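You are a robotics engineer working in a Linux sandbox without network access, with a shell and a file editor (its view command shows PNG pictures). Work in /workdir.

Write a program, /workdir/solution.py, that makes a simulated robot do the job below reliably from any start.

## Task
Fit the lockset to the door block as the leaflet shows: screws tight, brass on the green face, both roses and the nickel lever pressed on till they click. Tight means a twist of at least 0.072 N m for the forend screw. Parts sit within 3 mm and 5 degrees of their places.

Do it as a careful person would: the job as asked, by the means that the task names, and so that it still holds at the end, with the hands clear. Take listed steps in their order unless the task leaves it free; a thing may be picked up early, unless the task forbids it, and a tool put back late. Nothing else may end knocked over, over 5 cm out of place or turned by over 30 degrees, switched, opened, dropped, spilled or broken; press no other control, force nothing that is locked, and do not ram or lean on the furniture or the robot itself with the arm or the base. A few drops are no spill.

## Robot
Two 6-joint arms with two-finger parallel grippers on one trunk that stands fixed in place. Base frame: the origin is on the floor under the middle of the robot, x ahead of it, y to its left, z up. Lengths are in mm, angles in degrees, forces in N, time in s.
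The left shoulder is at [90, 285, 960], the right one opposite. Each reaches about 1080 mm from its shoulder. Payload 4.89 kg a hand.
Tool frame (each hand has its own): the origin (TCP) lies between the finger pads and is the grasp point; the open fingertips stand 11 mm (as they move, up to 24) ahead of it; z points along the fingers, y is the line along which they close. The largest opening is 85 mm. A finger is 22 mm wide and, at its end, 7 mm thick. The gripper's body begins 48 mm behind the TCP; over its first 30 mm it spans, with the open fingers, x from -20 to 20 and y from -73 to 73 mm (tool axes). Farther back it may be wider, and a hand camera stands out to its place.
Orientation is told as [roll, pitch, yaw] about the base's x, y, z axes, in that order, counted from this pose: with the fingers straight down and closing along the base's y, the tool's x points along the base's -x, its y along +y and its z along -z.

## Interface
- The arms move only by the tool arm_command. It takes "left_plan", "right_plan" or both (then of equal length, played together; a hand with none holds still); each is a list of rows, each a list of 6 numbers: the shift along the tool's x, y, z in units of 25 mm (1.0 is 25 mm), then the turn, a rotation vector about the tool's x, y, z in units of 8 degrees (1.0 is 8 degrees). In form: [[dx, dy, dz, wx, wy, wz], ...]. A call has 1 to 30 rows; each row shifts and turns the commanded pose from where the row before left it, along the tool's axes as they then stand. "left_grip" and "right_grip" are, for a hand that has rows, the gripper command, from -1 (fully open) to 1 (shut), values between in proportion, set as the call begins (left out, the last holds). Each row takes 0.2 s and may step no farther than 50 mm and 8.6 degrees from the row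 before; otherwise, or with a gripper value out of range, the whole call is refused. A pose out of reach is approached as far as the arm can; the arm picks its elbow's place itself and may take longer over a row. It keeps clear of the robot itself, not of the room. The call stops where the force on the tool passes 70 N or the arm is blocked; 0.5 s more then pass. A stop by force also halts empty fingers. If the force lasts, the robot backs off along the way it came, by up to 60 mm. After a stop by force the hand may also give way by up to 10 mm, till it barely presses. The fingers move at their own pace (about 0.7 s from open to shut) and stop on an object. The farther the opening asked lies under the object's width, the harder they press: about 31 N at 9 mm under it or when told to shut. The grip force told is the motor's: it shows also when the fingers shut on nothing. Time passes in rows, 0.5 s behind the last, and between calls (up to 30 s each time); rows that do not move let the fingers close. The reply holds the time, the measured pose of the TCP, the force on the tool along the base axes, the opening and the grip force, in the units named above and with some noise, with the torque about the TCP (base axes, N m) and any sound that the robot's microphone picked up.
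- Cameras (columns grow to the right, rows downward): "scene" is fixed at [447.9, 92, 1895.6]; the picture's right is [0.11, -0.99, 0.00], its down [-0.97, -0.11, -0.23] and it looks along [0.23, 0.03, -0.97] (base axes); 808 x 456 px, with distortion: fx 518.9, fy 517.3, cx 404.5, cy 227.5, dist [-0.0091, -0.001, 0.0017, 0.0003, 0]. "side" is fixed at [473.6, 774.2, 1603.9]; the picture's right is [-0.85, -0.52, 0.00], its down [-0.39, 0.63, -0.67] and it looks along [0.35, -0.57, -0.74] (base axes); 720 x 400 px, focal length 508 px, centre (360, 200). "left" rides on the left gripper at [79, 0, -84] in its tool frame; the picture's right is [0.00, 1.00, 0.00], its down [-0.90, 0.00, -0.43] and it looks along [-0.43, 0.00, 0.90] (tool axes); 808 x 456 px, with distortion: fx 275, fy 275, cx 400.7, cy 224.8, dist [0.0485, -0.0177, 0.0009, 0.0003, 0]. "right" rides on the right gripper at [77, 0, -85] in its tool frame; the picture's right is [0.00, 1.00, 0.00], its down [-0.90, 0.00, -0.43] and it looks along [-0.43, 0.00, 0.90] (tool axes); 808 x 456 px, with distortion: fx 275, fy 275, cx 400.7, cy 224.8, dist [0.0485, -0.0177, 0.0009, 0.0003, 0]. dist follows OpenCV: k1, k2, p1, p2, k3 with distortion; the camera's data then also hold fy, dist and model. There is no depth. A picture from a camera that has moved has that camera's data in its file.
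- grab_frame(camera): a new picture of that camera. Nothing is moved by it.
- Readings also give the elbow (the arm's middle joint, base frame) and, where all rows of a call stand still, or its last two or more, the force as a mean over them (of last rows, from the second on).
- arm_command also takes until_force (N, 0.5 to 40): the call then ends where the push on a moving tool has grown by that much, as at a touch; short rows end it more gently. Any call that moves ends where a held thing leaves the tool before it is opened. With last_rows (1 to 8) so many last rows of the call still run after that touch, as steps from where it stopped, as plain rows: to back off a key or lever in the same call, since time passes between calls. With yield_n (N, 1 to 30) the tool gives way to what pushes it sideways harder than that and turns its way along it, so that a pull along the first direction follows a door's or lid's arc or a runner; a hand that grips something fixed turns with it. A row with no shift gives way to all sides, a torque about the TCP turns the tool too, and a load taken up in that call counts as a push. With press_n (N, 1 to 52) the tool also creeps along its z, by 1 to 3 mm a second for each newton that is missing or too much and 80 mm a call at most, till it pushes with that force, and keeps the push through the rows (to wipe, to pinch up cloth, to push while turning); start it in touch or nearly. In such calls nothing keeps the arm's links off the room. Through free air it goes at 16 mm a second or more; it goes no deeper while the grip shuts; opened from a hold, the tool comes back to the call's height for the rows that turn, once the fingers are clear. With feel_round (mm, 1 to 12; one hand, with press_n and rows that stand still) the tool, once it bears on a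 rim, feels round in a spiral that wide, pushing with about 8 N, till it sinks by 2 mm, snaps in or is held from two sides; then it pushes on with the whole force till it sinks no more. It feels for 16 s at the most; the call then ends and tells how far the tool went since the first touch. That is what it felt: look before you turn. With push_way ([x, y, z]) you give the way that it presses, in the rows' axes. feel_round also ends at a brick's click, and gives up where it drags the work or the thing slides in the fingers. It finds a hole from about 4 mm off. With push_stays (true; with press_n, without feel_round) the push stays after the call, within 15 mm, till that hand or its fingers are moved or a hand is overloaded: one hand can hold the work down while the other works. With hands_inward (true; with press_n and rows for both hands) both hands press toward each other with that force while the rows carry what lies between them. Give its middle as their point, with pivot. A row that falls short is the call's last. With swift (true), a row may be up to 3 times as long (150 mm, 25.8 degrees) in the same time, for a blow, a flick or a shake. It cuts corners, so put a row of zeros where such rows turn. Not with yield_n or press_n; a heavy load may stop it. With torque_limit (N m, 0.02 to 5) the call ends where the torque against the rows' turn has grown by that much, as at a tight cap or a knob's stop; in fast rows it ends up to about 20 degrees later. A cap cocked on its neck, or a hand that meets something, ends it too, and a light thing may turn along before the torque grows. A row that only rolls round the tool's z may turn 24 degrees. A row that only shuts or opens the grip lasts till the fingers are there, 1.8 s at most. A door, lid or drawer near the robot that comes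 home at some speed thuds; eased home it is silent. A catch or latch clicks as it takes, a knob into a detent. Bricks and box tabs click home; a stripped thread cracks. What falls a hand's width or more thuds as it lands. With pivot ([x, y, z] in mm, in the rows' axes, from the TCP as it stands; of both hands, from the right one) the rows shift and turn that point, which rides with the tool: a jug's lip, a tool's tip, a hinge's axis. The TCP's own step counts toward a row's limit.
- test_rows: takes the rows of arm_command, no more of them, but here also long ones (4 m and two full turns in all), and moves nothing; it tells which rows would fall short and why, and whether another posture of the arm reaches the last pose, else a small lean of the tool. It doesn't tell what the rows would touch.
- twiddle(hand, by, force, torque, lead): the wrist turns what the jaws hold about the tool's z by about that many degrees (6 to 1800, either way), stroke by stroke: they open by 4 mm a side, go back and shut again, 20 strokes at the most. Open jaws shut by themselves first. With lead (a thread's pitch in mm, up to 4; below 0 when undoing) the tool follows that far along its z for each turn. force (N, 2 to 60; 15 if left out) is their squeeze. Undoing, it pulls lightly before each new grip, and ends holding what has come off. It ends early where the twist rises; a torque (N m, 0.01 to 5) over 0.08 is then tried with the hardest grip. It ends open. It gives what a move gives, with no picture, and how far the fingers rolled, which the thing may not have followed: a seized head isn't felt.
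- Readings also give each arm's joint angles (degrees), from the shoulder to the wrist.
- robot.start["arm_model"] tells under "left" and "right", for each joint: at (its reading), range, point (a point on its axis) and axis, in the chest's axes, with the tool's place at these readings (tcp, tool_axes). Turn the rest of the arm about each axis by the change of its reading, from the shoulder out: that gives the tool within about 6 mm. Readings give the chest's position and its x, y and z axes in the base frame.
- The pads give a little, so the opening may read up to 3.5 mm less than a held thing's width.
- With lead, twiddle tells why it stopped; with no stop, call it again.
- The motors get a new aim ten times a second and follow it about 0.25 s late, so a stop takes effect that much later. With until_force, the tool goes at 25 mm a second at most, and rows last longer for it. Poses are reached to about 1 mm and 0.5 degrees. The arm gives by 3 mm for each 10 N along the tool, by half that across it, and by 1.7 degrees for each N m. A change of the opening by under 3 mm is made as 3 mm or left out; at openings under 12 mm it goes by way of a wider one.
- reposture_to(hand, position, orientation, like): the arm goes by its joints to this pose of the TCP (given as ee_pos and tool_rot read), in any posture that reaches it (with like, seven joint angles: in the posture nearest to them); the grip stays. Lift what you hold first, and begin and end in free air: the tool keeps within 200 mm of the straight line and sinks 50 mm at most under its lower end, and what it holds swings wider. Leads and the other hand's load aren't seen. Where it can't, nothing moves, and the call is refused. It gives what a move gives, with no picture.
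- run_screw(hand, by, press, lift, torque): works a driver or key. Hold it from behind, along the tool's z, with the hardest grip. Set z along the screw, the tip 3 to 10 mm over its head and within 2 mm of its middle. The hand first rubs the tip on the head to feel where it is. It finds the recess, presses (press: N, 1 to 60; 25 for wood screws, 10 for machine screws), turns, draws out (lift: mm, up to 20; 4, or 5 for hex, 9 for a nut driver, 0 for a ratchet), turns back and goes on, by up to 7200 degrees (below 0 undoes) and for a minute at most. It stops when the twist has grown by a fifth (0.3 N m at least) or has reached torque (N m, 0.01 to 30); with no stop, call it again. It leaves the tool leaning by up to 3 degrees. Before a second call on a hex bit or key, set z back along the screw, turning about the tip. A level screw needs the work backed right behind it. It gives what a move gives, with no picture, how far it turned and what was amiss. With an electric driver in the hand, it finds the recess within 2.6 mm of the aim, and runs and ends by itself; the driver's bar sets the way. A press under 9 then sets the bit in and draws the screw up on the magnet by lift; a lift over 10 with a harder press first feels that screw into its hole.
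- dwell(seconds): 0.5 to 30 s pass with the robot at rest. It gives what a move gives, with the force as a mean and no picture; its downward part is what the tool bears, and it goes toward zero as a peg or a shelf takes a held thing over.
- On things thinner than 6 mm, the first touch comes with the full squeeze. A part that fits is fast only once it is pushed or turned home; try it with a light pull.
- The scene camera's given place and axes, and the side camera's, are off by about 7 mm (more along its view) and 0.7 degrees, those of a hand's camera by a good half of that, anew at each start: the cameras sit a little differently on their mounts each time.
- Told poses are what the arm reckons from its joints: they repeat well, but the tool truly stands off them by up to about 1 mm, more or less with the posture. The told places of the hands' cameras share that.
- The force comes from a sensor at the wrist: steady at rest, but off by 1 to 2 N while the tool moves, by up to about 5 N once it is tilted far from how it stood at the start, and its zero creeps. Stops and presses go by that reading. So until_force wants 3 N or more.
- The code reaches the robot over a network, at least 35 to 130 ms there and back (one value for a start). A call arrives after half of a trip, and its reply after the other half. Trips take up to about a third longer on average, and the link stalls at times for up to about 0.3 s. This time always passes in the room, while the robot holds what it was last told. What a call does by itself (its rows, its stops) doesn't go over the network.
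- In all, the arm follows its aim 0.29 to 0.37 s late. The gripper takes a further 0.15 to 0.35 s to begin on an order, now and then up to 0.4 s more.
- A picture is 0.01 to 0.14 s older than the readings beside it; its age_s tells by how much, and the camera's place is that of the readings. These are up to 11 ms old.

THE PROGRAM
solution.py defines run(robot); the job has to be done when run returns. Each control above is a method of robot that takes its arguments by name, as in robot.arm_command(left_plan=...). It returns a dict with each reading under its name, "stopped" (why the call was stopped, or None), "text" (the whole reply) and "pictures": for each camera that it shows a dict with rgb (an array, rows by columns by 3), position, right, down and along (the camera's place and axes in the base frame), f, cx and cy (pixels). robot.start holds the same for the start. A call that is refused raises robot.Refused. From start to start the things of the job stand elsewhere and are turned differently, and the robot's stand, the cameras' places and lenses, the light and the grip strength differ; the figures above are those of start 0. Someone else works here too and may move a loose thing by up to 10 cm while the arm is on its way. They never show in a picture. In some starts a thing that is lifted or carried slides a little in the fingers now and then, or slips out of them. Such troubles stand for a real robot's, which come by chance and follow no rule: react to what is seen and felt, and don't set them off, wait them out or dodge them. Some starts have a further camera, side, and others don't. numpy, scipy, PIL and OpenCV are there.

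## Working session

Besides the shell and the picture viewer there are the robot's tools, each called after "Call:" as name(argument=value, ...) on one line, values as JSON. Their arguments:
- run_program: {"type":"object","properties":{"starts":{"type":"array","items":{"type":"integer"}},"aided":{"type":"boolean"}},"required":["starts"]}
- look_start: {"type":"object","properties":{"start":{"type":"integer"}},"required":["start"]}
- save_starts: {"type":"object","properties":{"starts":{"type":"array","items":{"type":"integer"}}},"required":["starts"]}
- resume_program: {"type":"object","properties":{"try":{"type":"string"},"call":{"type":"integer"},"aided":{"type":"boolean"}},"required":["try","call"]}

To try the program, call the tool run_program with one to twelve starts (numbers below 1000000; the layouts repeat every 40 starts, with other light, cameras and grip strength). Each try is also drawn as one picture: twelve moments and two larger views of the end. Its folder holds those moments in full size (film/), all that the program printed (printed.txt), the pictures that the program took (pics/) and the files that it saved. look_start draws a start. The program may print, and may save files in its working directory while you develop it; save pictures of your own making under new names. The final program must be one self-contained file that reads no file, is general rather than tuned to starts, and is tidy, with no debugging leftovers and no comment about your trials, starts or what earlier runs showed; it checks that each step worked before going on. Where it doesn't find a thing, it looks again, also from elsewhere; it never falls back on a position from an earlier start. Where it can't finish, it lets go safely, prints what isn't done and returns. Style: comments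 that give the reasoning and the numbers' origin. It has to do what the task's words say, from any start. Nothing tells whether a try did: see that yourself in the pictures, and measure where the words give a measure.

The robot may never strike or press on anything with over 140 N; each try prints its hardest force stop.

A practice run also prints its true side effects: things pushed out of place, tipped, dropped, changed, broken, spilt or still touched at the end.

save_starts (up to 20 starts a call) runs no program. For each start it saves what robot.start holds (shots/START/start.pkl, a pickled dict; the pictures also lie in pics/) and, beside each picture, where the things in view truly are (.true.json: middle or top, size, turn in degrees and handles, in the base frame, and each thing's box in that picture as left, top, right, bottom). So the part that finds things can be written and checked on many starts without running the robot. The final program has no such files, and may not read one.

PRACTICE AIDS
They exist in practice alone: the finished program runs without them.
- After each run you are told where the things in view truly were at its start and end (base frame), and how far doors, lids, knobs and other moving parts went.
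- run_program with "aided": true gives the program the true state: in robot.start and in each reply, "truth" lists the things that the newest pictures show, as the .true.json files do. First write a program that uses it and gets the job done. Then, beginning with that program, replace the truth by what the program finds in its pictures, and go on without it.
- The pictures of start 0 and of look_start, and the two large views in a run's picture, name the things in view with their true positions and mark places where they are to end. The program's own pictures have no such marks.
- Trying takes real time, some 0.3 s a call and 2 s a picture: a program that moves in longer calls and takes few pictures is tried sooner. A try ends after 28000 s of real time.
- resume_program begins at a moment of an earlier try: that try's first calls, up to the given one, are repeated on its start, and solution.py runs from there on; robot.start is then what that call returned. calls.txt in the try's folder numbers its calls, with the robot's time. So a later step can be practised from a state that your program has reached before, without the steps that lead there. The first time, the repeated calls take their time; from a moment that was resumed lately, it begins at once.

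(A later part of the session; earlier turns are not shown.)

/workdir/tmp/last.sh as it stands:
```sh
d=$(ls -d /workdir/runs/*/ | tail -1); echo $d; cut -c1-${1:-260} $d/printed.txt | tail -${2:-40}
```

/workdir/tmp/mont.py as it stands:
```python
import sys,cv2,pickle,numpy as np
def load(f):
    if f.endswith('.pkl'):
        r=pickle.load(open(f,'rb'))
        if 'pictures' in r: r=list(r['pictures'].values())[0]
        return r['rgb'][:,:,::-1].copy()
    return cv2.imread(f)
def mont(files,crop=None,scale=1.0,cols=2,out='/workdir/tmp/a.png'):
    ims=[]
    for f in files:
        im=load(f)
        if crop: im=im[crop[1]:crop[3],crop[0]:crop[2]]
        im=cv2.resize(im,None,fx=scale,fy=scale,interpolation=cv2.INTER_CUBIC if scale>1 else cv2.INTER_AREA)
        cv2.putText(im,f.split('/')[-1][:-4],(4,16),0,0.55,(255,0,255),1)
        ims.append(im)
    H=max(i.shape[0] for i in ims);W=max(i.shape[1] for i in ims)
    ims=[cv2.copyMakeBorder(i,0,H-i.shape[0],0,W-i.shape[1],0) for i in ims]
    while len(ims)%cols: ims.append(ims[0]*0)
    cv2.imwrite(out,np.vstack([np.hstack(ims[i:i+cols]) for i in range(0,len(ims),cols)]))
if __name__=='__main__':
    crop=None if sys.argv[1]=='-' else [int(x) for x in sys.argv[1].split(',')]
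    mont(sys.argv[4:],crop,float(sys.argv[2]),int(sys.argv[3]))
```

Call:
resume_program(try="013_start0", call=65, aided=true)

```text
start 0: the program ran to its end; ended at 350 s after 71 calls; force stops 0; side effects: lk cylinder is still touched; picture: runs/015_start0/film.png
truly, at the start (base frame, mm): mortise lock middle [842.0, 338.0, 780.0], turned -79.0 degrees; brass lever middle [664.0, 379.0, 729.0], turned 12.0 degrees; thumbturn cylinder middle [620.0, 72.0, 757.0], turned 157.0 degrees; forend screw middle [749.0, -122.0, 723.0], turned -146.0 degrees; forend screw middle [746.0, 236.0, 723.0], turned 109.0 degrees; brass rose middle [661.0, 219.0, 725.0], turned -175.0 degrees; nickel rose middle [882.0, 12.0, 725.0], turned 80.0 degrees; nickel lever middle [690.0, -228.0, 729.0], turned -52.0 degrees; drilled block middle [680.0, -50.0, 729.0], turned -90.0 degrees; electric cross screwdriver middle [918.0, -172.0, 879.0], turned -69.0 degrees
truly, at the end (base frame, mm): mortise lock middle [770.0, 130.0, 869.0], turned -90.0 degrees; brass lever middle [664.0, 379.0, 729.0], turned 12.0 degrees; thumbturn cylinder middle [759.0, 53.0, 866.0], turned 120.0 degrees; forend screw middle [838.0, 130.0, 892.0], turned 88.0 degrees; forend screw middle [746.0, 236.0, 723.0], turned 109.0 degrees; brass rose middle [661.0, 219.0, 725.0], turned -175.0 degrees; nickel rose middle [663.0, 33.0, 739.0], turned 35.0 degrees; nickel lever middle [706.0, -219.0, 729.0], turned -49.0 degrees; drilled block middle [680.0, -50.0, 729.0], turned -90.0 degrees; electric cross screwdriver middle [918.0, -172.0, 879.0], turned -69.0 degrees; way bar (green end pushed in: it drives in; red: o middle [914.0, -174.0, 828.0], slid to 5.0 (shut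 -5.0, open 5.0); electric cross screwdriver shaft middle [919.0, -172.0, 775.0], turned to -0.0 degrees (shut 0.0, open 360.0); tool block middle [934.0, -211.0, 755.0], turned -69.0 degrees; cross screwdriver middle [949.0, -250.0, 821.0], turned -69.0 degrees; slotted block middle [842.0, 338.0, 742.0], turned -79.0 degrees
truly, parts that move: way bar (green end pushed in: it drives in; red: o slides from -5 (shut) to 5 (open) mm: 5 at the start, 5 to 5 on the way, 5 at the end; electric cross screwdriver shaft turns from 0 (shut) to 360 (open) degrees: -0 at the start, -0 to -0 on the way, -0 at the end
.4 
go r [800.8  45.7 844.8] err [ 0.1 10.1  0.2] [ 0.1  0.2 -0.2] F [1.4, 3.5, -0.9] T [-0.06, -0.02, 0.15] op 63.7 0.1 t 328.5 
   TRUE {'name': 'nickel rose', 'centre': [663.0, 33.0, 739.0], 'yaw': 35.0, 'tilt': 146}
go r [801.    5.6 943.8] err [ 0.3 10.  -0.8] [ 0.1  0.1 -0.3] F [1.5, 3.3, -1.7] T [0.05, -0.01, 0.12] op 63.7 0.1 t 330.0 
jgo r [602.3  40.5 907.5] err [ 0.5 11.3  0.9] [ 0.3  0.2 -0.5] F [1.7, 1.0, -1.7] T [0.01, 0.13, 0.02] op 23.7 0.1 t 335.3 
go r [609.2  59.5 832.9] err [-0.5 11.9  1. ] [ 0.2  0.2 -0.3] F [1.1, 0.5, -0.7] T [0.01, 0.06, 0.01] op 23.7 0.1 t 336.4 
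go r [617.8  78.  798.6] err [ 0.3 12.   1.3] [ 0.2  0.1 -0.4] F [1.0, 0.4, -1.0] T [0.03, 0.04, 0.0] op 23.7 0.0 t 337.6 
grip r [617.7  77.9 798.7] err [ 0.2 11.9  1.4] [ 0.2  0.1 -0.4] F [0.7, 0.6, -0.8] T [-0.02, 0.12, 0.01] op 12.0 31.0 t 338.9 
go r [617.1  37.4 857.5] err [-0.4 11.4  0.2] [ 0.2  0.1 -0.4] F [1.2, 0.7, -2.8] T [0.0, 0.07, -0.01] op 12.0 31.0 t 340.2 
   TRUE {'name': 'thumbturn cylinder', 'centre': [615.0, 33.0, 816.0], 'yaw': 157.0, 'tilt': 1}
go r [617.4 -42.4 917.8] err [-0.1 11.6  0.5] [ 0.3  0.1 -0.4] F [1.0, 1.0, -3.6] T [0.03, 0.03, -0.04] op 12.0 30.9 t 341.6 
jgo r [762.1 -15.6 870.4] err [14.6 14.6 23. ] [-7.3 -4.1 -2. ] F [0.9, 1.2, -4.4] T [0.26, -0.27, -0.1] op 12.0 30.4 t 345.6 the right forearm leant on something, up to 61 N | hardest press of base, trunk or arm so far: 39 N | stops so far: 1 | stopped in row 18 (right hand): the arm was blocked (forearm on something outside); the commanded pose is now the measured one
go r [762.9  -8.1 870.4] err [ 15.4 -33.9  23. ] [-7.4 -4.  -2. ] F [0.7, 1.4, -4.6] T [0.27, -0.3, -0.15] op 12.0 30.2 t 346.6 the right forearm leant on something, up to 23 N | hardest press of base, trunk or arm so far: 39 N | stops so far: 2 | stopped in row 2 (right hand): the arm was blocked; the commanded pose is now the measured one
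   TRUE {'name': 'thumbturn cylinder', 'centre': [761.0, 31.0, 864.0], 'yaw': 116.0, 'tilt': 83}
go r [761.2  13.6 872.4] err [ 13.7 -66.2  25. ] [ 0.  -0.9 -0.3] F [1.5, 0.5, -5.0] T [0.34, -0.33, 0.0] op 12.0 30.5 t 349.4 the right forearm leant on something, up to 70 N | hardest press of base, trunk or arm so far: 65 N | stops so far: 3 | stopped in row 11 (right hand): the arm was blocked (forearm on something outside); the commanded pose is now the measured one
   TRUE {'name': 'thumbturn cylinder', 'centre': [759.0, 53.0, 866.0], 'yaw': 120.0, 'tilt': 83}
gap [-13.7  16.2 -25. ]
```

```bash
sh /workdir/tmp/last.sh 260 60 | head -28 | grep -v '^go' ; cd /workdir/runs/015_start0; python3 ../../tmp/mont.py 250,90,560,400 1.45 4 r_pre.pkl r_up.pkl r_at.pkl r_done.pkl c_grip.pkl c_up.pkl c_at.pkl c_touch.pkl
```

```text
/workdir/runs/015_start0/
grip l [837.6 130.4 924.1] err [0. 0. 0.] [0. 0. 0.] F [0.3, 0.2, -0.7] T [-0.06, 0.03, 0.01] op 8.8 30.8 t 266.3 
grip l [837.5 130.6 924.1] err [-0.1  0.2  0. ] [-0.1   -0.006 -0.101] F [0.1, 0.1, -0.6] T [-0.05, 0.02, -0.02] op 15.6 0.1 t 288.1 
[-0.066  0.012  0.009] [-0.072  0.045  0.021] [-0.015 -0.041 -0.028] [-0.042 -0.02  -0.025]
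jgo l [ 560.3  401.  1049.5] err [ 0.3  1.  -0.5] [-0.1  0.1  0. ] F [0.3, 0.6, -1.0] T [-0.12, 0.01, -0.03] op 15.6 0.0 t 301.2 
jgo r [856.7   0.9 928.6] err [-0.5  0.5 -0.4] [-0.  -0.   0.3] F [0.0, -1.1, -2.3] T [0.17, -0.15, 0.01] op 64.5 0.0 t 304.8 
grip r [879.9  11.  745.1] err [-0.3  0.1  2.1] [ 0.  -0.1 -0.3] F [0.1, -1.1, 1.9] T [0.12, 0.04, 0.0] op 51.5 30.6 t 311.7 
   TRUE {'name': 'nickel rose', 'centre': [882.0, 11.0, 822.0], 'yaw': 80.0, 'tilt': 0}
jgo r [800.8  19.4 905.1] err [ 0.3  1.  -0.2] [-0.1 -0.1 -0.2] F [1.6, 2.9, -1.5] T [-0.03, -0.01, 0.14] op 51.5 30.6 t 319.1 
   TRUE {'name': 'nickel rose', 'centre': [801.0, 90.0, 841.0], 'yaw': 0.0, 'tilt': 90}
   TRUE {'name': 'nickel rose', 'centre': [801.0, 96.0, 841.0], 'yaw': 0.0, 'tilt': 91}
gap [-0.4 10.   0.5]
press r [800.7  85.6 844.6] err [-0.2  7.2 -0.2] [-0.1 -0.   0.2] F [-11.0, -25.6, -1.4] T [-0.08, -0.1, 0.52] op 52.0 30.6 t 325.5 
   TRUE {'name': 'nickel rose', 'centre': [801.0, 99.0, 841.0], 'yaw': 8.0, 'tilt': 98}
gap [-0.2  2.8  0.7]
grip r [800.3  85.9 844. ] err [-0.4  0.3 -0.6] [-0.1 -0.  -0.1] F [2.2, 2.9, -0.7] T [-0.06, 0.02, 0.21] op 63.7 0.0 t 327.4 
   TRUE {'name': 'nickel rose', 'centre': [663.0, 33.0, 739.0], 'yaw': 35.0, 'tilt': 146}
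```

View /workdir/tmp/a.png

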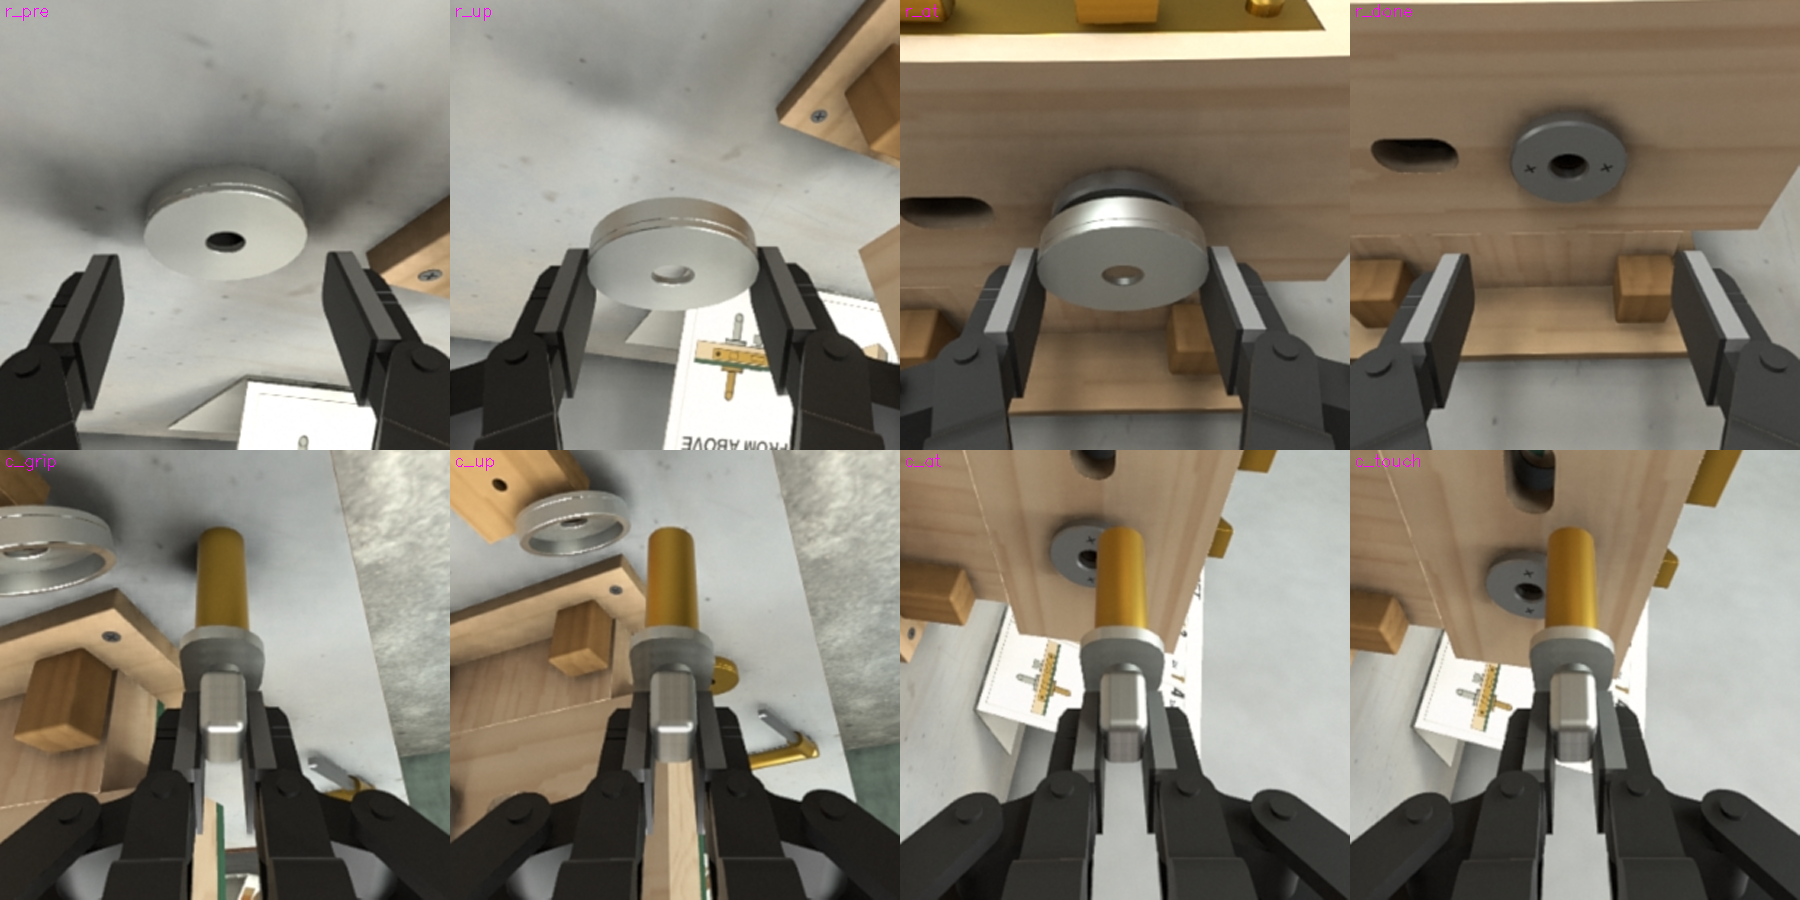

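```bash
cd /workdir; ls; ls dev tmp runs; cat dev/base0.py dev/kin.py dev/base1.py dev/base2.py
```

```text
build_e.sh
dev
pics
runs
shots
solution.py
start0
tmp
dev:
base0.py
base1.py
base2.py
e1.py
kin.py

runs:
003_start2
004_start0
005_start0
006_start0
007_start0
008_start0
009_start0
010_start0
011_start0
012_start0
013_start0
014_start0
015_start0

tmp:
a.png
ba0.py
cal0.pkl
kin0.py
last.sh
lib0.py
m1.py
meas.py
mont.py
ortho.py
sheet0.jpg
sheet1.jpg
sheet2.jpg
sheet3.jpg
stats.py
import math, numpy as np, cv2, pickle
from scipy.spatial.transform import Rotation as Rot
R0=np.diag([-1.,1,-1])
def rpy2R(r): return Rot.from_euler('xyz',r,degrees=True).as_matrix()@R0
def R2rpy(R): return Rot.from_matrix(R@R0).as_euler('xyz',degrees=True)
def rot(ax,deg): 
    ax=np.array(ax,float); return Rot.from_rotvec(ax/np.linalg.norm(ax)*math.radians(deg)).as_matrix()
def unit(v): v=np.array(v,float); return v/np.linalg.norm(v)
CAMP=np.array([78,0,-84.5]); 
CAMR=np.array([[0,1,0],[-0.902,0,-0.432],[-0.432,0,0.902]]).T
class Bot:
    def __init__(s,robot):
        s.r=robot; s.last=robot.start; s.n=0
    def pose(s,h): return np.array(s.last[h+'_ee_pos'],float), rpy2R(s.last[h+'_tool_rot'])
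    def rows(s,p0,Ra,p1,Rb,step=45,ang=8):
        rv=Rot.from_matrix(Ra.T@Rb).as_rotvec()
        n=max(1,math.ceil(np.linalg.norm(p1-p0)/step),math.ceil(math.degrees(np.linalg.norm(rv))/ang))
        out=[];R=Ra
        for i in range(n):
            out.append(list(R.T@(p1-p0)/n/25)+list(np.degrees(rv)/n/8))
            R=R@Rot.from_rotvec(rv/n).as_matrix()
        return [[float(x) for x in r] for r in out]
    def go(s,h,p,R=None,grip=None,step=45,ang=8,**kw):
        p0,Ra=s.pose(h)
        if R is None: R=Ra
        rows=s.rows(p0,Ra,np.array(p,float),R,step,ang)
        for i in range(0,len(rows),30):
            a={h+'_plan':rows[i:i+30]}
            if grip is not None: a[h+'_grip']=grip
            s.last=s.r.arm_command(**a,**kw)
            if s.last['stopped']: break
        p2,R2=s.pose(h)
        print('go',h,np.round(p,1),'err',np.round(p2-p,1),np.round(np.degrees(Rot.from_matrix(R2@R.T).as_rotvec()),1),'F',s.last[h+'_contact_force'],'open',s.last[h+'_opening'],'J',s.last[h+'_joint angles'],s.last['stopped'],'t',s.last['time'])
        return s.last
    def shot(s,cam,name=None):
        r=s.r.grab_frame(camera=cam)
        pic=r['pictures'][cam]
        if name: pickle.dump(r,open(name+'.pkl','wb'))
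        return pic
    def look(s,h,target,dist,along,right,name=None):
        along=unit(along); right=np.array(right,float); right=unit(right-along*(right@along)); down=np.cross(along,right)
        C=np.array([right,down,along]).T
        R=C@CAMR.T
        p=np.array(target,float)-along*dist-R@CAMP
        s.go(h,p,R)
        return s.shot(h,name)
LIM=np.array([[-170,170],[-95,112],[2,164],[-66,273],[-170,170],[-175,175]],float)
MIR=np.diag([1.,-1,1])
def Rx(a): c,s=math.cos(a),math.sin(a); return np.array([[1,0,0],[0,c,-s],[0,s,c]])
def Ry(a): c,s=math.cos(a),math.sin(a); return np.array([[c,0,s],[0,1,0],[-s,0,c]])
def Rz(a): c,s=math.cos(a),math.sin(a); return np.array([[c,-s,0],[s,c,0],[0,0,1]])
RT0=np.array([[-1.,0,0],[0,0,1],[0,1,0]])
BASE=np.array([60.,-420,960])
def fk(h,q):
    q=np.radians(q); A=Rz(q[0]); pts=[BASE+A@[0,138,0]]
    B=A@Ry(q[1]); e=BASE+B@[0,0,425]; pts+= [e+A@[0,138,0],e+A@[0,7,0]]
    B=B@Ry(q[2]); w=e+B@[0,0,392]; pts+=[w+A@[0,7,0],w+A@[0,134,0]]
    B=B@Ry(-q[3]); c=pts[-1]+B@[100,0,0]; pts.append(c)
    B=B@Rx(-q[4]); t=c+B@[0,242,0]; pts.append(t)
    R=B@Ry(q[5])@RT0; pts=np.array(pts)
    if h=='left': pts=pts@MIR; R=MIR@R@MIR
    return pts,R
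def ik(h,p,R,flip=1):
    p=np.array(p,float)
    if h=='left': p=MIR@p; R=MIR@R@MIR
    c=p-242*R[:,2]-BASE; r=math.hypot(c[0],c[1])
    if r<140: return None
    q1=math.atan2(c[1],c[0])-math.asin(134/r)
    M=Rz(-q1)@R@RT0.T   # = Ry(t) Rx(-q5) Ry(q6)
    q5=flip*math.acos(np.clip(M[1,1],-1,1)); s=math.sin(-q5)
    if abs(s)<1e-4: return None
    t=math.atan2(M[0,1]/s,M[2,1]/s); q6=math.atan2(M[1,0]/s,-M[1,2]/s)
    w=Rz(-q1)@c-Ry(t)@[100,0,0]; d2=w[0]**2+w[2]**2
    k=(d2-425**2-392**2)/(2*425*392)
    if abs(k)>1: return None
    q3=math.acos(k); q2=math.atan2(w[0],w[2])-math.atan2(392*math.sin(q3),425+392*k)
    q4=math.degrees(q2+q3-t); q4=(q4+76)%360-76
    return np.array([math.degrees(q1),math.degrees(q2),math.degrees(q3),q4,math.degrees(q5),math.degrees(q6)])
def margin(q): return -99 if q is None else float(np.min(np.minimum(q-LIM[:,0],LIM[:,1]-q)))
def lookpose(target,dist,along,right):
    along=unit(along); right=np.array(right,float); right=unit(right-along*(right@along)); down=np.cross(along,right)
    R=np.array([right,down,along]).T@CAMR.T
    return np.array(target,float)-along*dist-R@CAMP,R
SEQ1=[
 ('left','door_top1',[740,130,880],170,[0.2,0,-1],[0,1,0]),
 ('left','door_top2',[840,137,880],170,[0.3,0,-1],[0,1,0]),
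 ('left','door_top3',[790,133,880],190,[0,-0.1,-1],[1,0,0]),
 ('left','door_green1',[790,155,830],220,[0,-1,-0.6],[1,0,0]),
 ('left','lock_top',[842,338,820],190,[0,-0.1,-1],[1,0.2,0]),
 ('left','lock_side',[842,338,790],200,[0.2,-1,-0.7],[1,0.2,0]),
 ('left','blever',[664,379,730],190,[0.1,0,-1],[0,1,0]),
 ('left','brose',[661,229,730],190,[0.3,-0.2,-1],[0,1,0]),
 ('left','up',[600,380,730],450,[0.43,0,-0.9],[0,1,0]),
 ('right','door_wood1',[790,110,830],230,[0.2,1,-0.6],[-1,0,0]),
 ('right','cyl1',[620,72,770],170,[0.2,1,-0.7],[-1,0,0]),
 ('right','cyl2',[620,72,790],160,[0.3,0,-1],[0,1,0]),
 ('right','block',[680,-50,738],160,[0.2,0,-1],[0,1,0]),
 ('right','screw',[749,-122,723],140,[0.3,0,-1],[0,1,0]),
 ('right','nlever',[690,-228,730],160,[0.2,0,-1],[0,1,0]),
 ('right','driver1',[918,-172,840],260,[1,0.2,-0.5],[0,1,0]),
 ('right','driver2',[918,-172,946],200,[0.6,0,-1],[0,1,0]),
]
np.set_printoptions(precision=1,suppress=True,linewidth=200)
def grip_for(mm): return float(np.clip(1-2*mm/85,-1,1))
class Bot2(Bot):
    def __init__(s,robot):
        super().__init__(robot); s.cmd={h:s.pose(h) for h in ('left','right')}
    def sync(s,h): s.cmd[h]=s.pose(h)
    def extra(s):
        keys=('time','left_','right_','chest','left j','right j','pictures','truth')
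        return ' | '.join(l for l in s.last['text'].split('\n') if not l.startswith(keys))
    def rep(s,h,tag,p=None,R=None):
        p2,R2=s.pose(h)
        if p is None: p,R=s.cmd[h]
        print(tag,h[0],p2,'err',p2-p,np.degrees(Rot.from_matrix(R2@R.T).as_rotvec()),'F',s.last[h+'_contact_force'],'T',s.last[h+'_ft_torque'],'op',s.last[h+'_opening'],s.last[h+'_grip_force'],'t',s.last['time'],s.extra().replace('the force on the tool changed by as much as was asked; the commanded pose now lies on the row\'s line, as far along as the tool got','TOUCH'))
    def go(s,h,p,R=None,grip=None,step=45,ang=8,tag='go',still=0,**kw):
        p0,Ra=s.cmd[h]; p=np.array(p,float)
        if R is None: R=Ra
        if margin(ik(h,p,R))<0 and margin(ik(h,p,R,-1))<0: print('UNREACHABLE',p,R2rpy(R),ik(h,p,R)); raise SystemExit
        rows=s.rows(p0,Ra,p,R,step,ang)+[[0]*6]*still
        for i in range(0,len(rows),30):
            a={h+'_plan':rows[i:i+30]}
            if grip is not None: a[h+'_grip']=grip_for(grip)
            s.last=s.r.arm_command(**a,**kw)
            if s.last['stopped']: break
        s.cmd[h]=(p,R); s.rep(h,tag)
        if s.last['stopped'] or 'press_n' in kw: s.sync(h)
        return s.last
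    def by(s,h,d,**kw): return s.go(h,s.cmd[h][0]+np.array(d,float),**kw)
    def grip(s,h,mm): return s.go(h,s.cmd[h][0],grip=mm,tag='grip')
    def dwell(s,h,t=0.5): s.last=s.r.dwell(seconds=t); s.rep(h,'dwell')
    def truth(s,*names):
        for t in s.last.get('truth',[]):
            if any(n in t['name'] for n in names): print('   TRUE',{k:v for k,v in t.items() if k not in('box','size','foot_top_z')})
def toolR(z,y):
    z=unit(z); y=np.array(y,float); y=unit(y-z*(y@z)); return np.array([np.cross(y,z),y,z]).T
def hz(d): a=math.radians(d); return np.array([math.cos(a),math.sin(a),0])
Z=np.array([0,0,1.])
def fine(b,h,p,R=None,**kw):
    p=np.array(p,float); b.go(h,p,R,still=2,**kw); R=b.cmd[h][1]
    for i in range(2):
        b.sync(h)
        if np.linalg.norm(b.cmd[h][0]-p)<0.25: break
        b.go(h,p,R,still=2,tag='fine')
    b.cmd[h]=(p,R)
def jgo(b,h,p,R,grip=None,still=2,tag='jgo'):
    p0,Ra=b.cmd[h]; q0=ik(h,p0,Ra); q1=ik(h,p,R); assert margin(q1)>2,(q1,)
    n=1
    while True:
        P=[(p0,Ra)]+[(lambda f:(f[0][-1],f[1]))(fk(h,q0+(q1-q0)*k/n)) for k in range(1,n+1)]
        rows=[]
        for (a,A),(c,C) in zip(P,P[1:]): rows.append(list(A.T@(c-a)/25)+list(np.degrees(Rot.from_matrix(A.T@C).as_rotvec())/8))
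        r=np.array(rows)
        if np.linalg.norm(r[:,:3],axis=1).max()<1.9 and np.linalg.norm(r[:,3:],axis=1).max()<1.05: break
        n+=1
    rows=r.tolist()+[[0]*6]*still
    for i in range(0,len(rows),30):
        a={h+'_plan':rows[i:i+30]}
        if grip is not None: a[h+'_grip']=grip_for(grip)
        b.last=b.r.arm_command(**a)
    b.cmd[h]=(np.array(p,float),R); b.rep(h,tag)
def frame(a,b):
    a=unit(a);b=np.array(b,float);b=unit(b-a*(a@b));return np.array([a,b,np.cross(a,b)]).T
def tq(b,h,n=8):
    return np.mean([b.r.dwell(seconds=0.5)[h+'_ft_torque'] for i in range(n)],0)
```

```bash
cd /workdir; cat dev/e1.py; cat tmp/meas.py tmp/ortho.py tmp/ba0.py tmp/mont.py tmp/stats.py tmp/last.sh; ls shots/0 shots/0/pics; cat shots/0/pics/*scene.true.json | head -120
```

```text
def run(robot):
    b=Bot2(robot); h='left'
    np.set_printoptions(precision=3)
    t0=tq(b,h); b.grip(h,0); t1=tq(b,h)
    b.go(h,b.cmd[h][0],rot(Z,-20)@b.cmd[h][1],ang=2); t2=tq(b,h); b.grip(h,16); t3=tq(b,h); print(t0,t1,t2,t3)
    np.set_printoptions(precision=1)
    b.by(h,[0,0,100]); jgo(b,h,[560,400,1050],R0)
    h='right'
    a=math.radians(25); d=hz(25); R=toolR(d*math.sin(a)-Z*math.cos(a),hz(115))
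    c=np.array([882,12,725.]); tipz=21.3
    low=R@[11,0,tipz]; p=c*[1,1,0]+[0,0,720.7]-3*d-low
    b.go(h,[740,-20,1020]); jgo(b,h,p-R[:,2]*60+Z*130,R,grip=64); b.go(h,p+12*Z); b.shot(h,'r_pre')
    b.go(h,p-4*Z,until_force=3,step=2); b.by(h,[0,0,0.7]); b.grip(h,0)
    pg,Rg=b.pose(h); cl=Rg.T@(c-pg); nl=Rg.T@-Z
    b.by(h,[0,0,100]); b.shot(h,'r_up'); b.truth('nickel rose'); b.by(h,[-100,-30,120])
    S=np.array([770.5+30,130.5-22,843]); n=hz(90)
    R=frame(n,Z)@frame(nl,[1,0,0]).T
    jgo(b,h,S-n*70-R@cl+Z*60,R); b.go(h,S-n*17-R@cl,still=2); b.shot(h,'r_at');b.truth('nickel rose')
    b.go(h,S-n*3-R@cl,until_force=4,step=2); b.shot(h,'r_touch');b.truth('nickel rose'); print('gap',(S-b.pose(h)[0]-R@cl))
    b.go(h,b.cmd[h][0],still=10,press_n=25,push_way=list(nl),tag='press'); b.shot(h,'r_press');b.truth('nickel rose'); print('gap',(S-b.pose(h)[0]-R@cl))
    b.grip(h,64); b.by(h,-n*50); b.shot(h,'r_done');b.truth('nickel rose')
    # cylinder
    b.by(h,[0,-40,100])
    a=math.radians(30); d=hz(67); R=toolR(d*math.sin(a)-Z*math.cos(a),hz(157))
    c=np.array([620,72,720.]); low=R@[11,0,24]; p=c+Z*51-4*d-low
    jgo(b,h,p-R[:,2]*80+Z*40,R,grip=24); b.go(h,p-R[:,2]*40);b.go(h,p,still=2); b.grip(h,0); b.shot(h,'c_grip')
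    pg,Rg=b.pose(h); cl=Rg.T@(c-pg); nl=Rg.T@-Z; dl=Rg.T@d
    b.by(h,[0,-40,60]); b.shot(h,'c_up'); b.truth('thumb'); b.by(h,[0,-80,60])
    S=np.array([770.5-27.5,130.5-22,843]); R=frame(n,[1,0,0])@frame(nl,dl).T
    jgo(b,h,S-n*60-R@cl,R); b.go(h,S-n*4-R@cl,still=2); b.shot(h,'c_at');b.truth('thumb')
    b.go(h,S+n*50-R@cl,until_force=6,step=3); b.shot(h,'c_touch');b.truth('thumb'); print('gap',(S-b.pose(h)[0]-R@cl))
import pickle,numpy as np,cv2
from lib0 import *
np.set_printoptions(precision=1,suppress=True,linewidth=150)
def L(n,run='005_start0'):
    r=pickle.load(open(f'/workdir/runs/{run}/{n}.pkl','rb')); return list(r['pictures'].values())[0]
def K(p): return np.array([[p['f'],0,p['cx']],[0,p.get('fy',p['f']),p['cy']],[0,0,1]])
def ray(p,u,v):
    x=cv2.undistortPoints(np.array([[[u,v]]],float),K(p),p.get('dist',np.zeros(5)))[0,0]
    d=p['along']+p['right']*x[0]+p['down']*x[1]; return p['position'],d/np.linalg.norm(d)
def atz(p,u,v,z):
    o,d=ray(p,u,v); return o+d*(z-o[2])/d[2]
def atplane(p,u,v,q,n):
    o,d=ray(p,u,v); return o+d*((np.array(q)-o)@n)/(d@n)
def tri(*obs):
    A=0;b=0
    for p,u,v in obs:
        o,d=ray(p,u,v);M=np.eye(3)-np.outer(d,d);A=A+M;b=b+M@o
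    X=np.linalg.solve(A,b)
    return X,[round(float(np.linalg.norm(np.cross(X-ray(*ob)[0],ray(*ob)[1]))),1) for ob in obs]
from meas import *
CAL=pickle.load(open('/workdir/tmp/cal0.pkl','rb'))
def proj(p,X,c):
    R=np.array([p['right'],p['down'],p['along']]).T
    x=(np.atleast_2d(X)-p['position']-R@c[3:])@(R@Rot.from_rotvec(np.radians(c[:3])).as_matrix())
    a=x[:,:2]/x[:,2:];r2=(a**2).sum(1,keepdims=True);k=p['dist']
    b=a*(1+k[0]*r2+k[1]*r2*r2)+2*a[:,:1]*a[:,1:]*[k[2],k[3]]+(r2+2*a*a)*[k[3],k[2]]
    return b*[p['f'],p['fy']]+[p['cx'],p['cy']]
def ortho(p,h,o,eu,ev,ur,vr,s=5,tick=10):
    u=np.arange(ur[0]*s,ur[1]*s)/s;v=np.arange(vr[1]*s,vr[0]*s,-1)/s
    U,V=np.meshgrid(u,v);X=np.array(o)+U.reshape(-1,1)*np.array(eu)+V.reshape(-1,1)*np.array(ev)
    uv=proj(p,X,CAL[h]).reshape(*U.shape,2).astype(np.float32)
    im=cv2.remap(p['rgb'][:,:,::-1].copy(),uv[...,0],uv[...,1],cv2.INTER_CUBIC)
    for a in range(-300,300,tick):
        x=int((a-ur[0])*s)
        for b in range(-300,300,tick):
            y=int((vr[1]-b)*s);cv2.circle(im,(x,y),1,(0,0,255) if a and b else (255,0,0),-1)
        if a%(2*tick)==0:
            cv2.putText(im,str(a),(x-8,12),0,0.4,(255,0,255),1);cv2.putText(im,str(a),(0,int((vr[1]-a)*s)+4),0,0.4,(255,0,255),1)
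    return im
def stack(ims,out='/workdir/tmp/a.png',ax=0):
    W=max(i.shape[1-ax] for i in ims)
    ims=[cv2.copyMakeBorder(i,0,4 if ax==0 else W-i.shape[0],0,W-i.shape[1] if ax==0 else 4,0) for i in ims]
    im=np.concatenate(ims,ax)
    if out: cv2.imwrite(out,im)
    return im
from meas import *
from scipy.optimize import least_squares
import sys
def proj(p,X,c):
    R=np.array([p['right'],p['down'],p['along']]).T
    x=(np.atleast_2d(X)-p['position']-R@c[3:])@(R@Rot.from_rotvec(np.radians(c[:3])).as_matrix())
    return cv2.projectPoints(x,np.zeros(3),np.zeros(3),K(p),p['dist'])[0][:,0]
def blob(p,uv,rad,win=14):
    g=cv2.cvtColor(p['rgb'],cv2.COLOR_RGB2GRAY).astype(np.float32)
    d=cv2.GaussianBlur(g,(0,0),rad*1.6)-cv2.GaussianBlur(g,(0,0),rad*0.6)
    u,v=np.round(uv).astype(int)
    if not(win+8<u<800-win and win+8<v<448-win): return None
    w=d[v-win:v+win+1,u-win:u+win+1];j,i=np.unravel_index(w.argmax(),w.shape);u+=i-win;v+=j-win
    r=int(rad*1.7+1);s=g[v-r:v+r+1,u-r:u+r+1];lo=s.min();hi=np.percentile(s,75)
    if hi-lo<60: return None
    m=np.clip(((hi-s)/(hi-lo)-0.3)/0.4,0,1);yy,xx=np.mgrid[-r:r+1,-r:r+1]
    return np.array([u+(m*xx).sum()/m.sum(),v+(m*yy).sum()/m.sum()])
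X0=np.array([[694.,133,897],[830,133,897],[680,-35,738],[680,5,738]])
out={}
for h,names in (('left',['dl0','dl1','dl2','dl3','dl4','dl5','dl6','dl7','dl8']),('right',['dr0','dr1','dr2','dr3','dr4','dr5','dr6','nl0','nl1','cy1','cy2'])):
    V=[L(n,'008_start0') for n in names];obs=[]
    for k,p in enumerate(V):
        for i,X in enumerate(X0):
            d=np.linalg.norm(X-p['position'])
            if (p['position']-X)[2]/d<0.5 or (X-p['position'])@p['along']<50: continue
            b=blob(p,proj(p,X,np.zeros(6))[0],2.4*275/d)
            if b is not None: obs.append((k,i,b))
    def res(x): return np.concatenate([proj(V[k],x[6:].reshape(-1,3)[i],x[:6])[0]-b for k,i,b in obs]+[x[:3]/2,x[3:6]/20,(x[8::3]-[896.5,896.5,738,738])*2])
    r=least_squares(res,np.r_[np.zeros(6),X0.ravel()],loss='cauchy',f_scale=0.7)
    np.set_printoptions(precision=2)
    print(h,r.x[:6],'\n',r.x[6:].reshape(-1,3))
    out[h]=r.x[:6]
pickle.dump(out,open('cal0.pkl','wb'))
import sys,cv2,pickle,numpy as np
def load(f):
    if f.endswith('.pkl'):
        r=pickle.load(open(f,'rb'))
        if 'pictures' in r: r=list(r['pictures'].values())[0]
        return r['rgb'][:,:,::-1].copy()
    return cv2.imread(f)
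def mont(files,crop=None,scale=1.0,cols=2,out='/workdir/tmp/a.png'):
    ims=[]
    for f in files:
        im=load(f)
        if crop: im=im[crop[1]:crop[3],crop[0]:crop[2]]
        im=cv2.resize(im,None,fx=scale,fy=scale,interpolation=cv2.INTER_CUBIC if scale>1 else cv2.INTER_AREA)
        cv2.putText(im,f.split('/')[-1][:-4],(4,16),0,0.55,(255,0,255),1)
        ims.append(im)
    H=max(i.shape[0] for i in ims);W=max(i.shape[1] for i in ims)
    ims=[cv2.copyMakeBorder(i,0,H-i.shape[0],0,W-i.shape[1],0) for i in ims]
    while len(ims)%cols: ims.append(ims[0]*0)
    cv2.imwrite(out,np.vstack([np.hstack(ims[i:i+cols]) for i in range(0,len(ims),cols)]))
if __name__=='__main__':
    crop=None if sys.argv[1]=='-' else [int(x) for x in sys.argv[1].split(',')]
    mont(sys.argv[4:],crop,float(sys.argv[2]),int(sys.argv[3]))
import json,glob,collections,pickle
A=collections.defaultdict(list)
for i in range(40):
    d={}
    for f in glob.glob(f'/workdir/shots/{i}/pics/*.true.json'):
        for t in json.load(open(f))['things']:
            d[(t['name'],tuple(t.get('centre',t.get('top',[]))))]=t
    for k,t in d.items(): A[k[0]].append((i,t))
for n,l in A.items():
    print(n,len(l), {k:v for k,v in l[0][1].items() if k!='box'})
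    print('   ',' '.join(f"{i}:({t['centre'][0]:.0f},{t['centre'][1]:.0f},{t['centre'][2]:.0f}|{t.get('yaw',0):.0f},{t.get('tilt',0)})" for i,t in l))
d=$(ls -d /workdir/runs/*/ | tail -1); echo $d; cut -c1-${1:-260} $d/printed.txt | tail -${2:-40}
shots/0:
pics
start.pkl

shots/0/pics:
000_left.json
000_left.png
000_left.true.json
000_right.json
000_right.png
000_right.true.json
000_scene.json
000_scene.png
000_scene.true.json
000_side.json
000_side.png
000_side.true.json
{"time_s": 0.0, "things": [{"name": "mortise lock", "centre": [842.0, 338.0, 780.0], "size": [22.0, 160.0, 97.0], "yaw": -79.0, "tilt": 0, "foot_top_z": [732.0, 829.0], "box": [303, 121, 319, 190]}, {"name": "brass lever", "centre": [664.0, 379.0, 729.0], "size": [110.0, 19.0, 142.0], "yaw": 12.0, "tilt": 90, "foot_top_z": [720.0, 739.0], "box": [256, 218, 321, 266]}, {"name": "thumbturn cylinder", "centre": [620.0, 72.0, 757.0], "size": [25.0, 38.0, 74.0], "yaw": 157.0, "tilt": 0, "foot_top_z": [720.0, 794.0], "box": [413, 260, 430, 276]}, {"name": "forend screw", "centre": [749.0, -122.0, 723.0], "size": [9.0, 9.0, 24.0], "yaw": -146.0, "tilt": 83, "foot_top_z": [716.0, 730.0], "box": [504, 221, 514, 225]}, {"name": "forend screw", "centre": [746.0, 236.0, 723.0], "size": [9.0, 9.0, 24.0], "yaw": 109.0, "tilt": 83, "foot_top_z": [716.0, 730.0], "box": [351, 206, 359, 215]}, {"name": "brass rose", "centre": [661.0, 219.0, 725.0], "size": [52.0, 52.0, 10.0], "yaw": -175.0, "tilt": 0, "foot_top_z": [720.0, 730.0], "box": [346, 236, 369, 259]}, {"name": "nickel rose", "centre": [882.0, 12.0, 725.0], "size": [52.0, 52.0, 10.0], "yaw": 80.0, "tilt": 0, "foot_top_z": [720.0, 730.0], "box": [444, 152, 466, 174]}, {"name": "nickel lever", "centre": [690.0, -228.0, 729.0], "size": [110.0, 19.0, 56.0], "yaw": -52.0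, "tilt": 90, "foot_top_z": [720.0, 739.0], "box": [528, 242, 581, 275]}, {"name": "drilled block", "centre": [680.0, -50.0, 729.0], "size": [150.0, 56.0, 18.0], "yaw": -90.0, "tilt": 0, "foot_top_z": [720.0, 738.0], "box": [442, 233, 510, 265]}, {"name": "electric cross screwdriver", "centre": [918.0, -172.0, 879.0], "size": [42.0, 42.0, 134.0], "yaw": -69.0, "tilt": 0, "foot_top_z": [812.0, 946.0], "box": [535, 106, 572, 147]}]}
```

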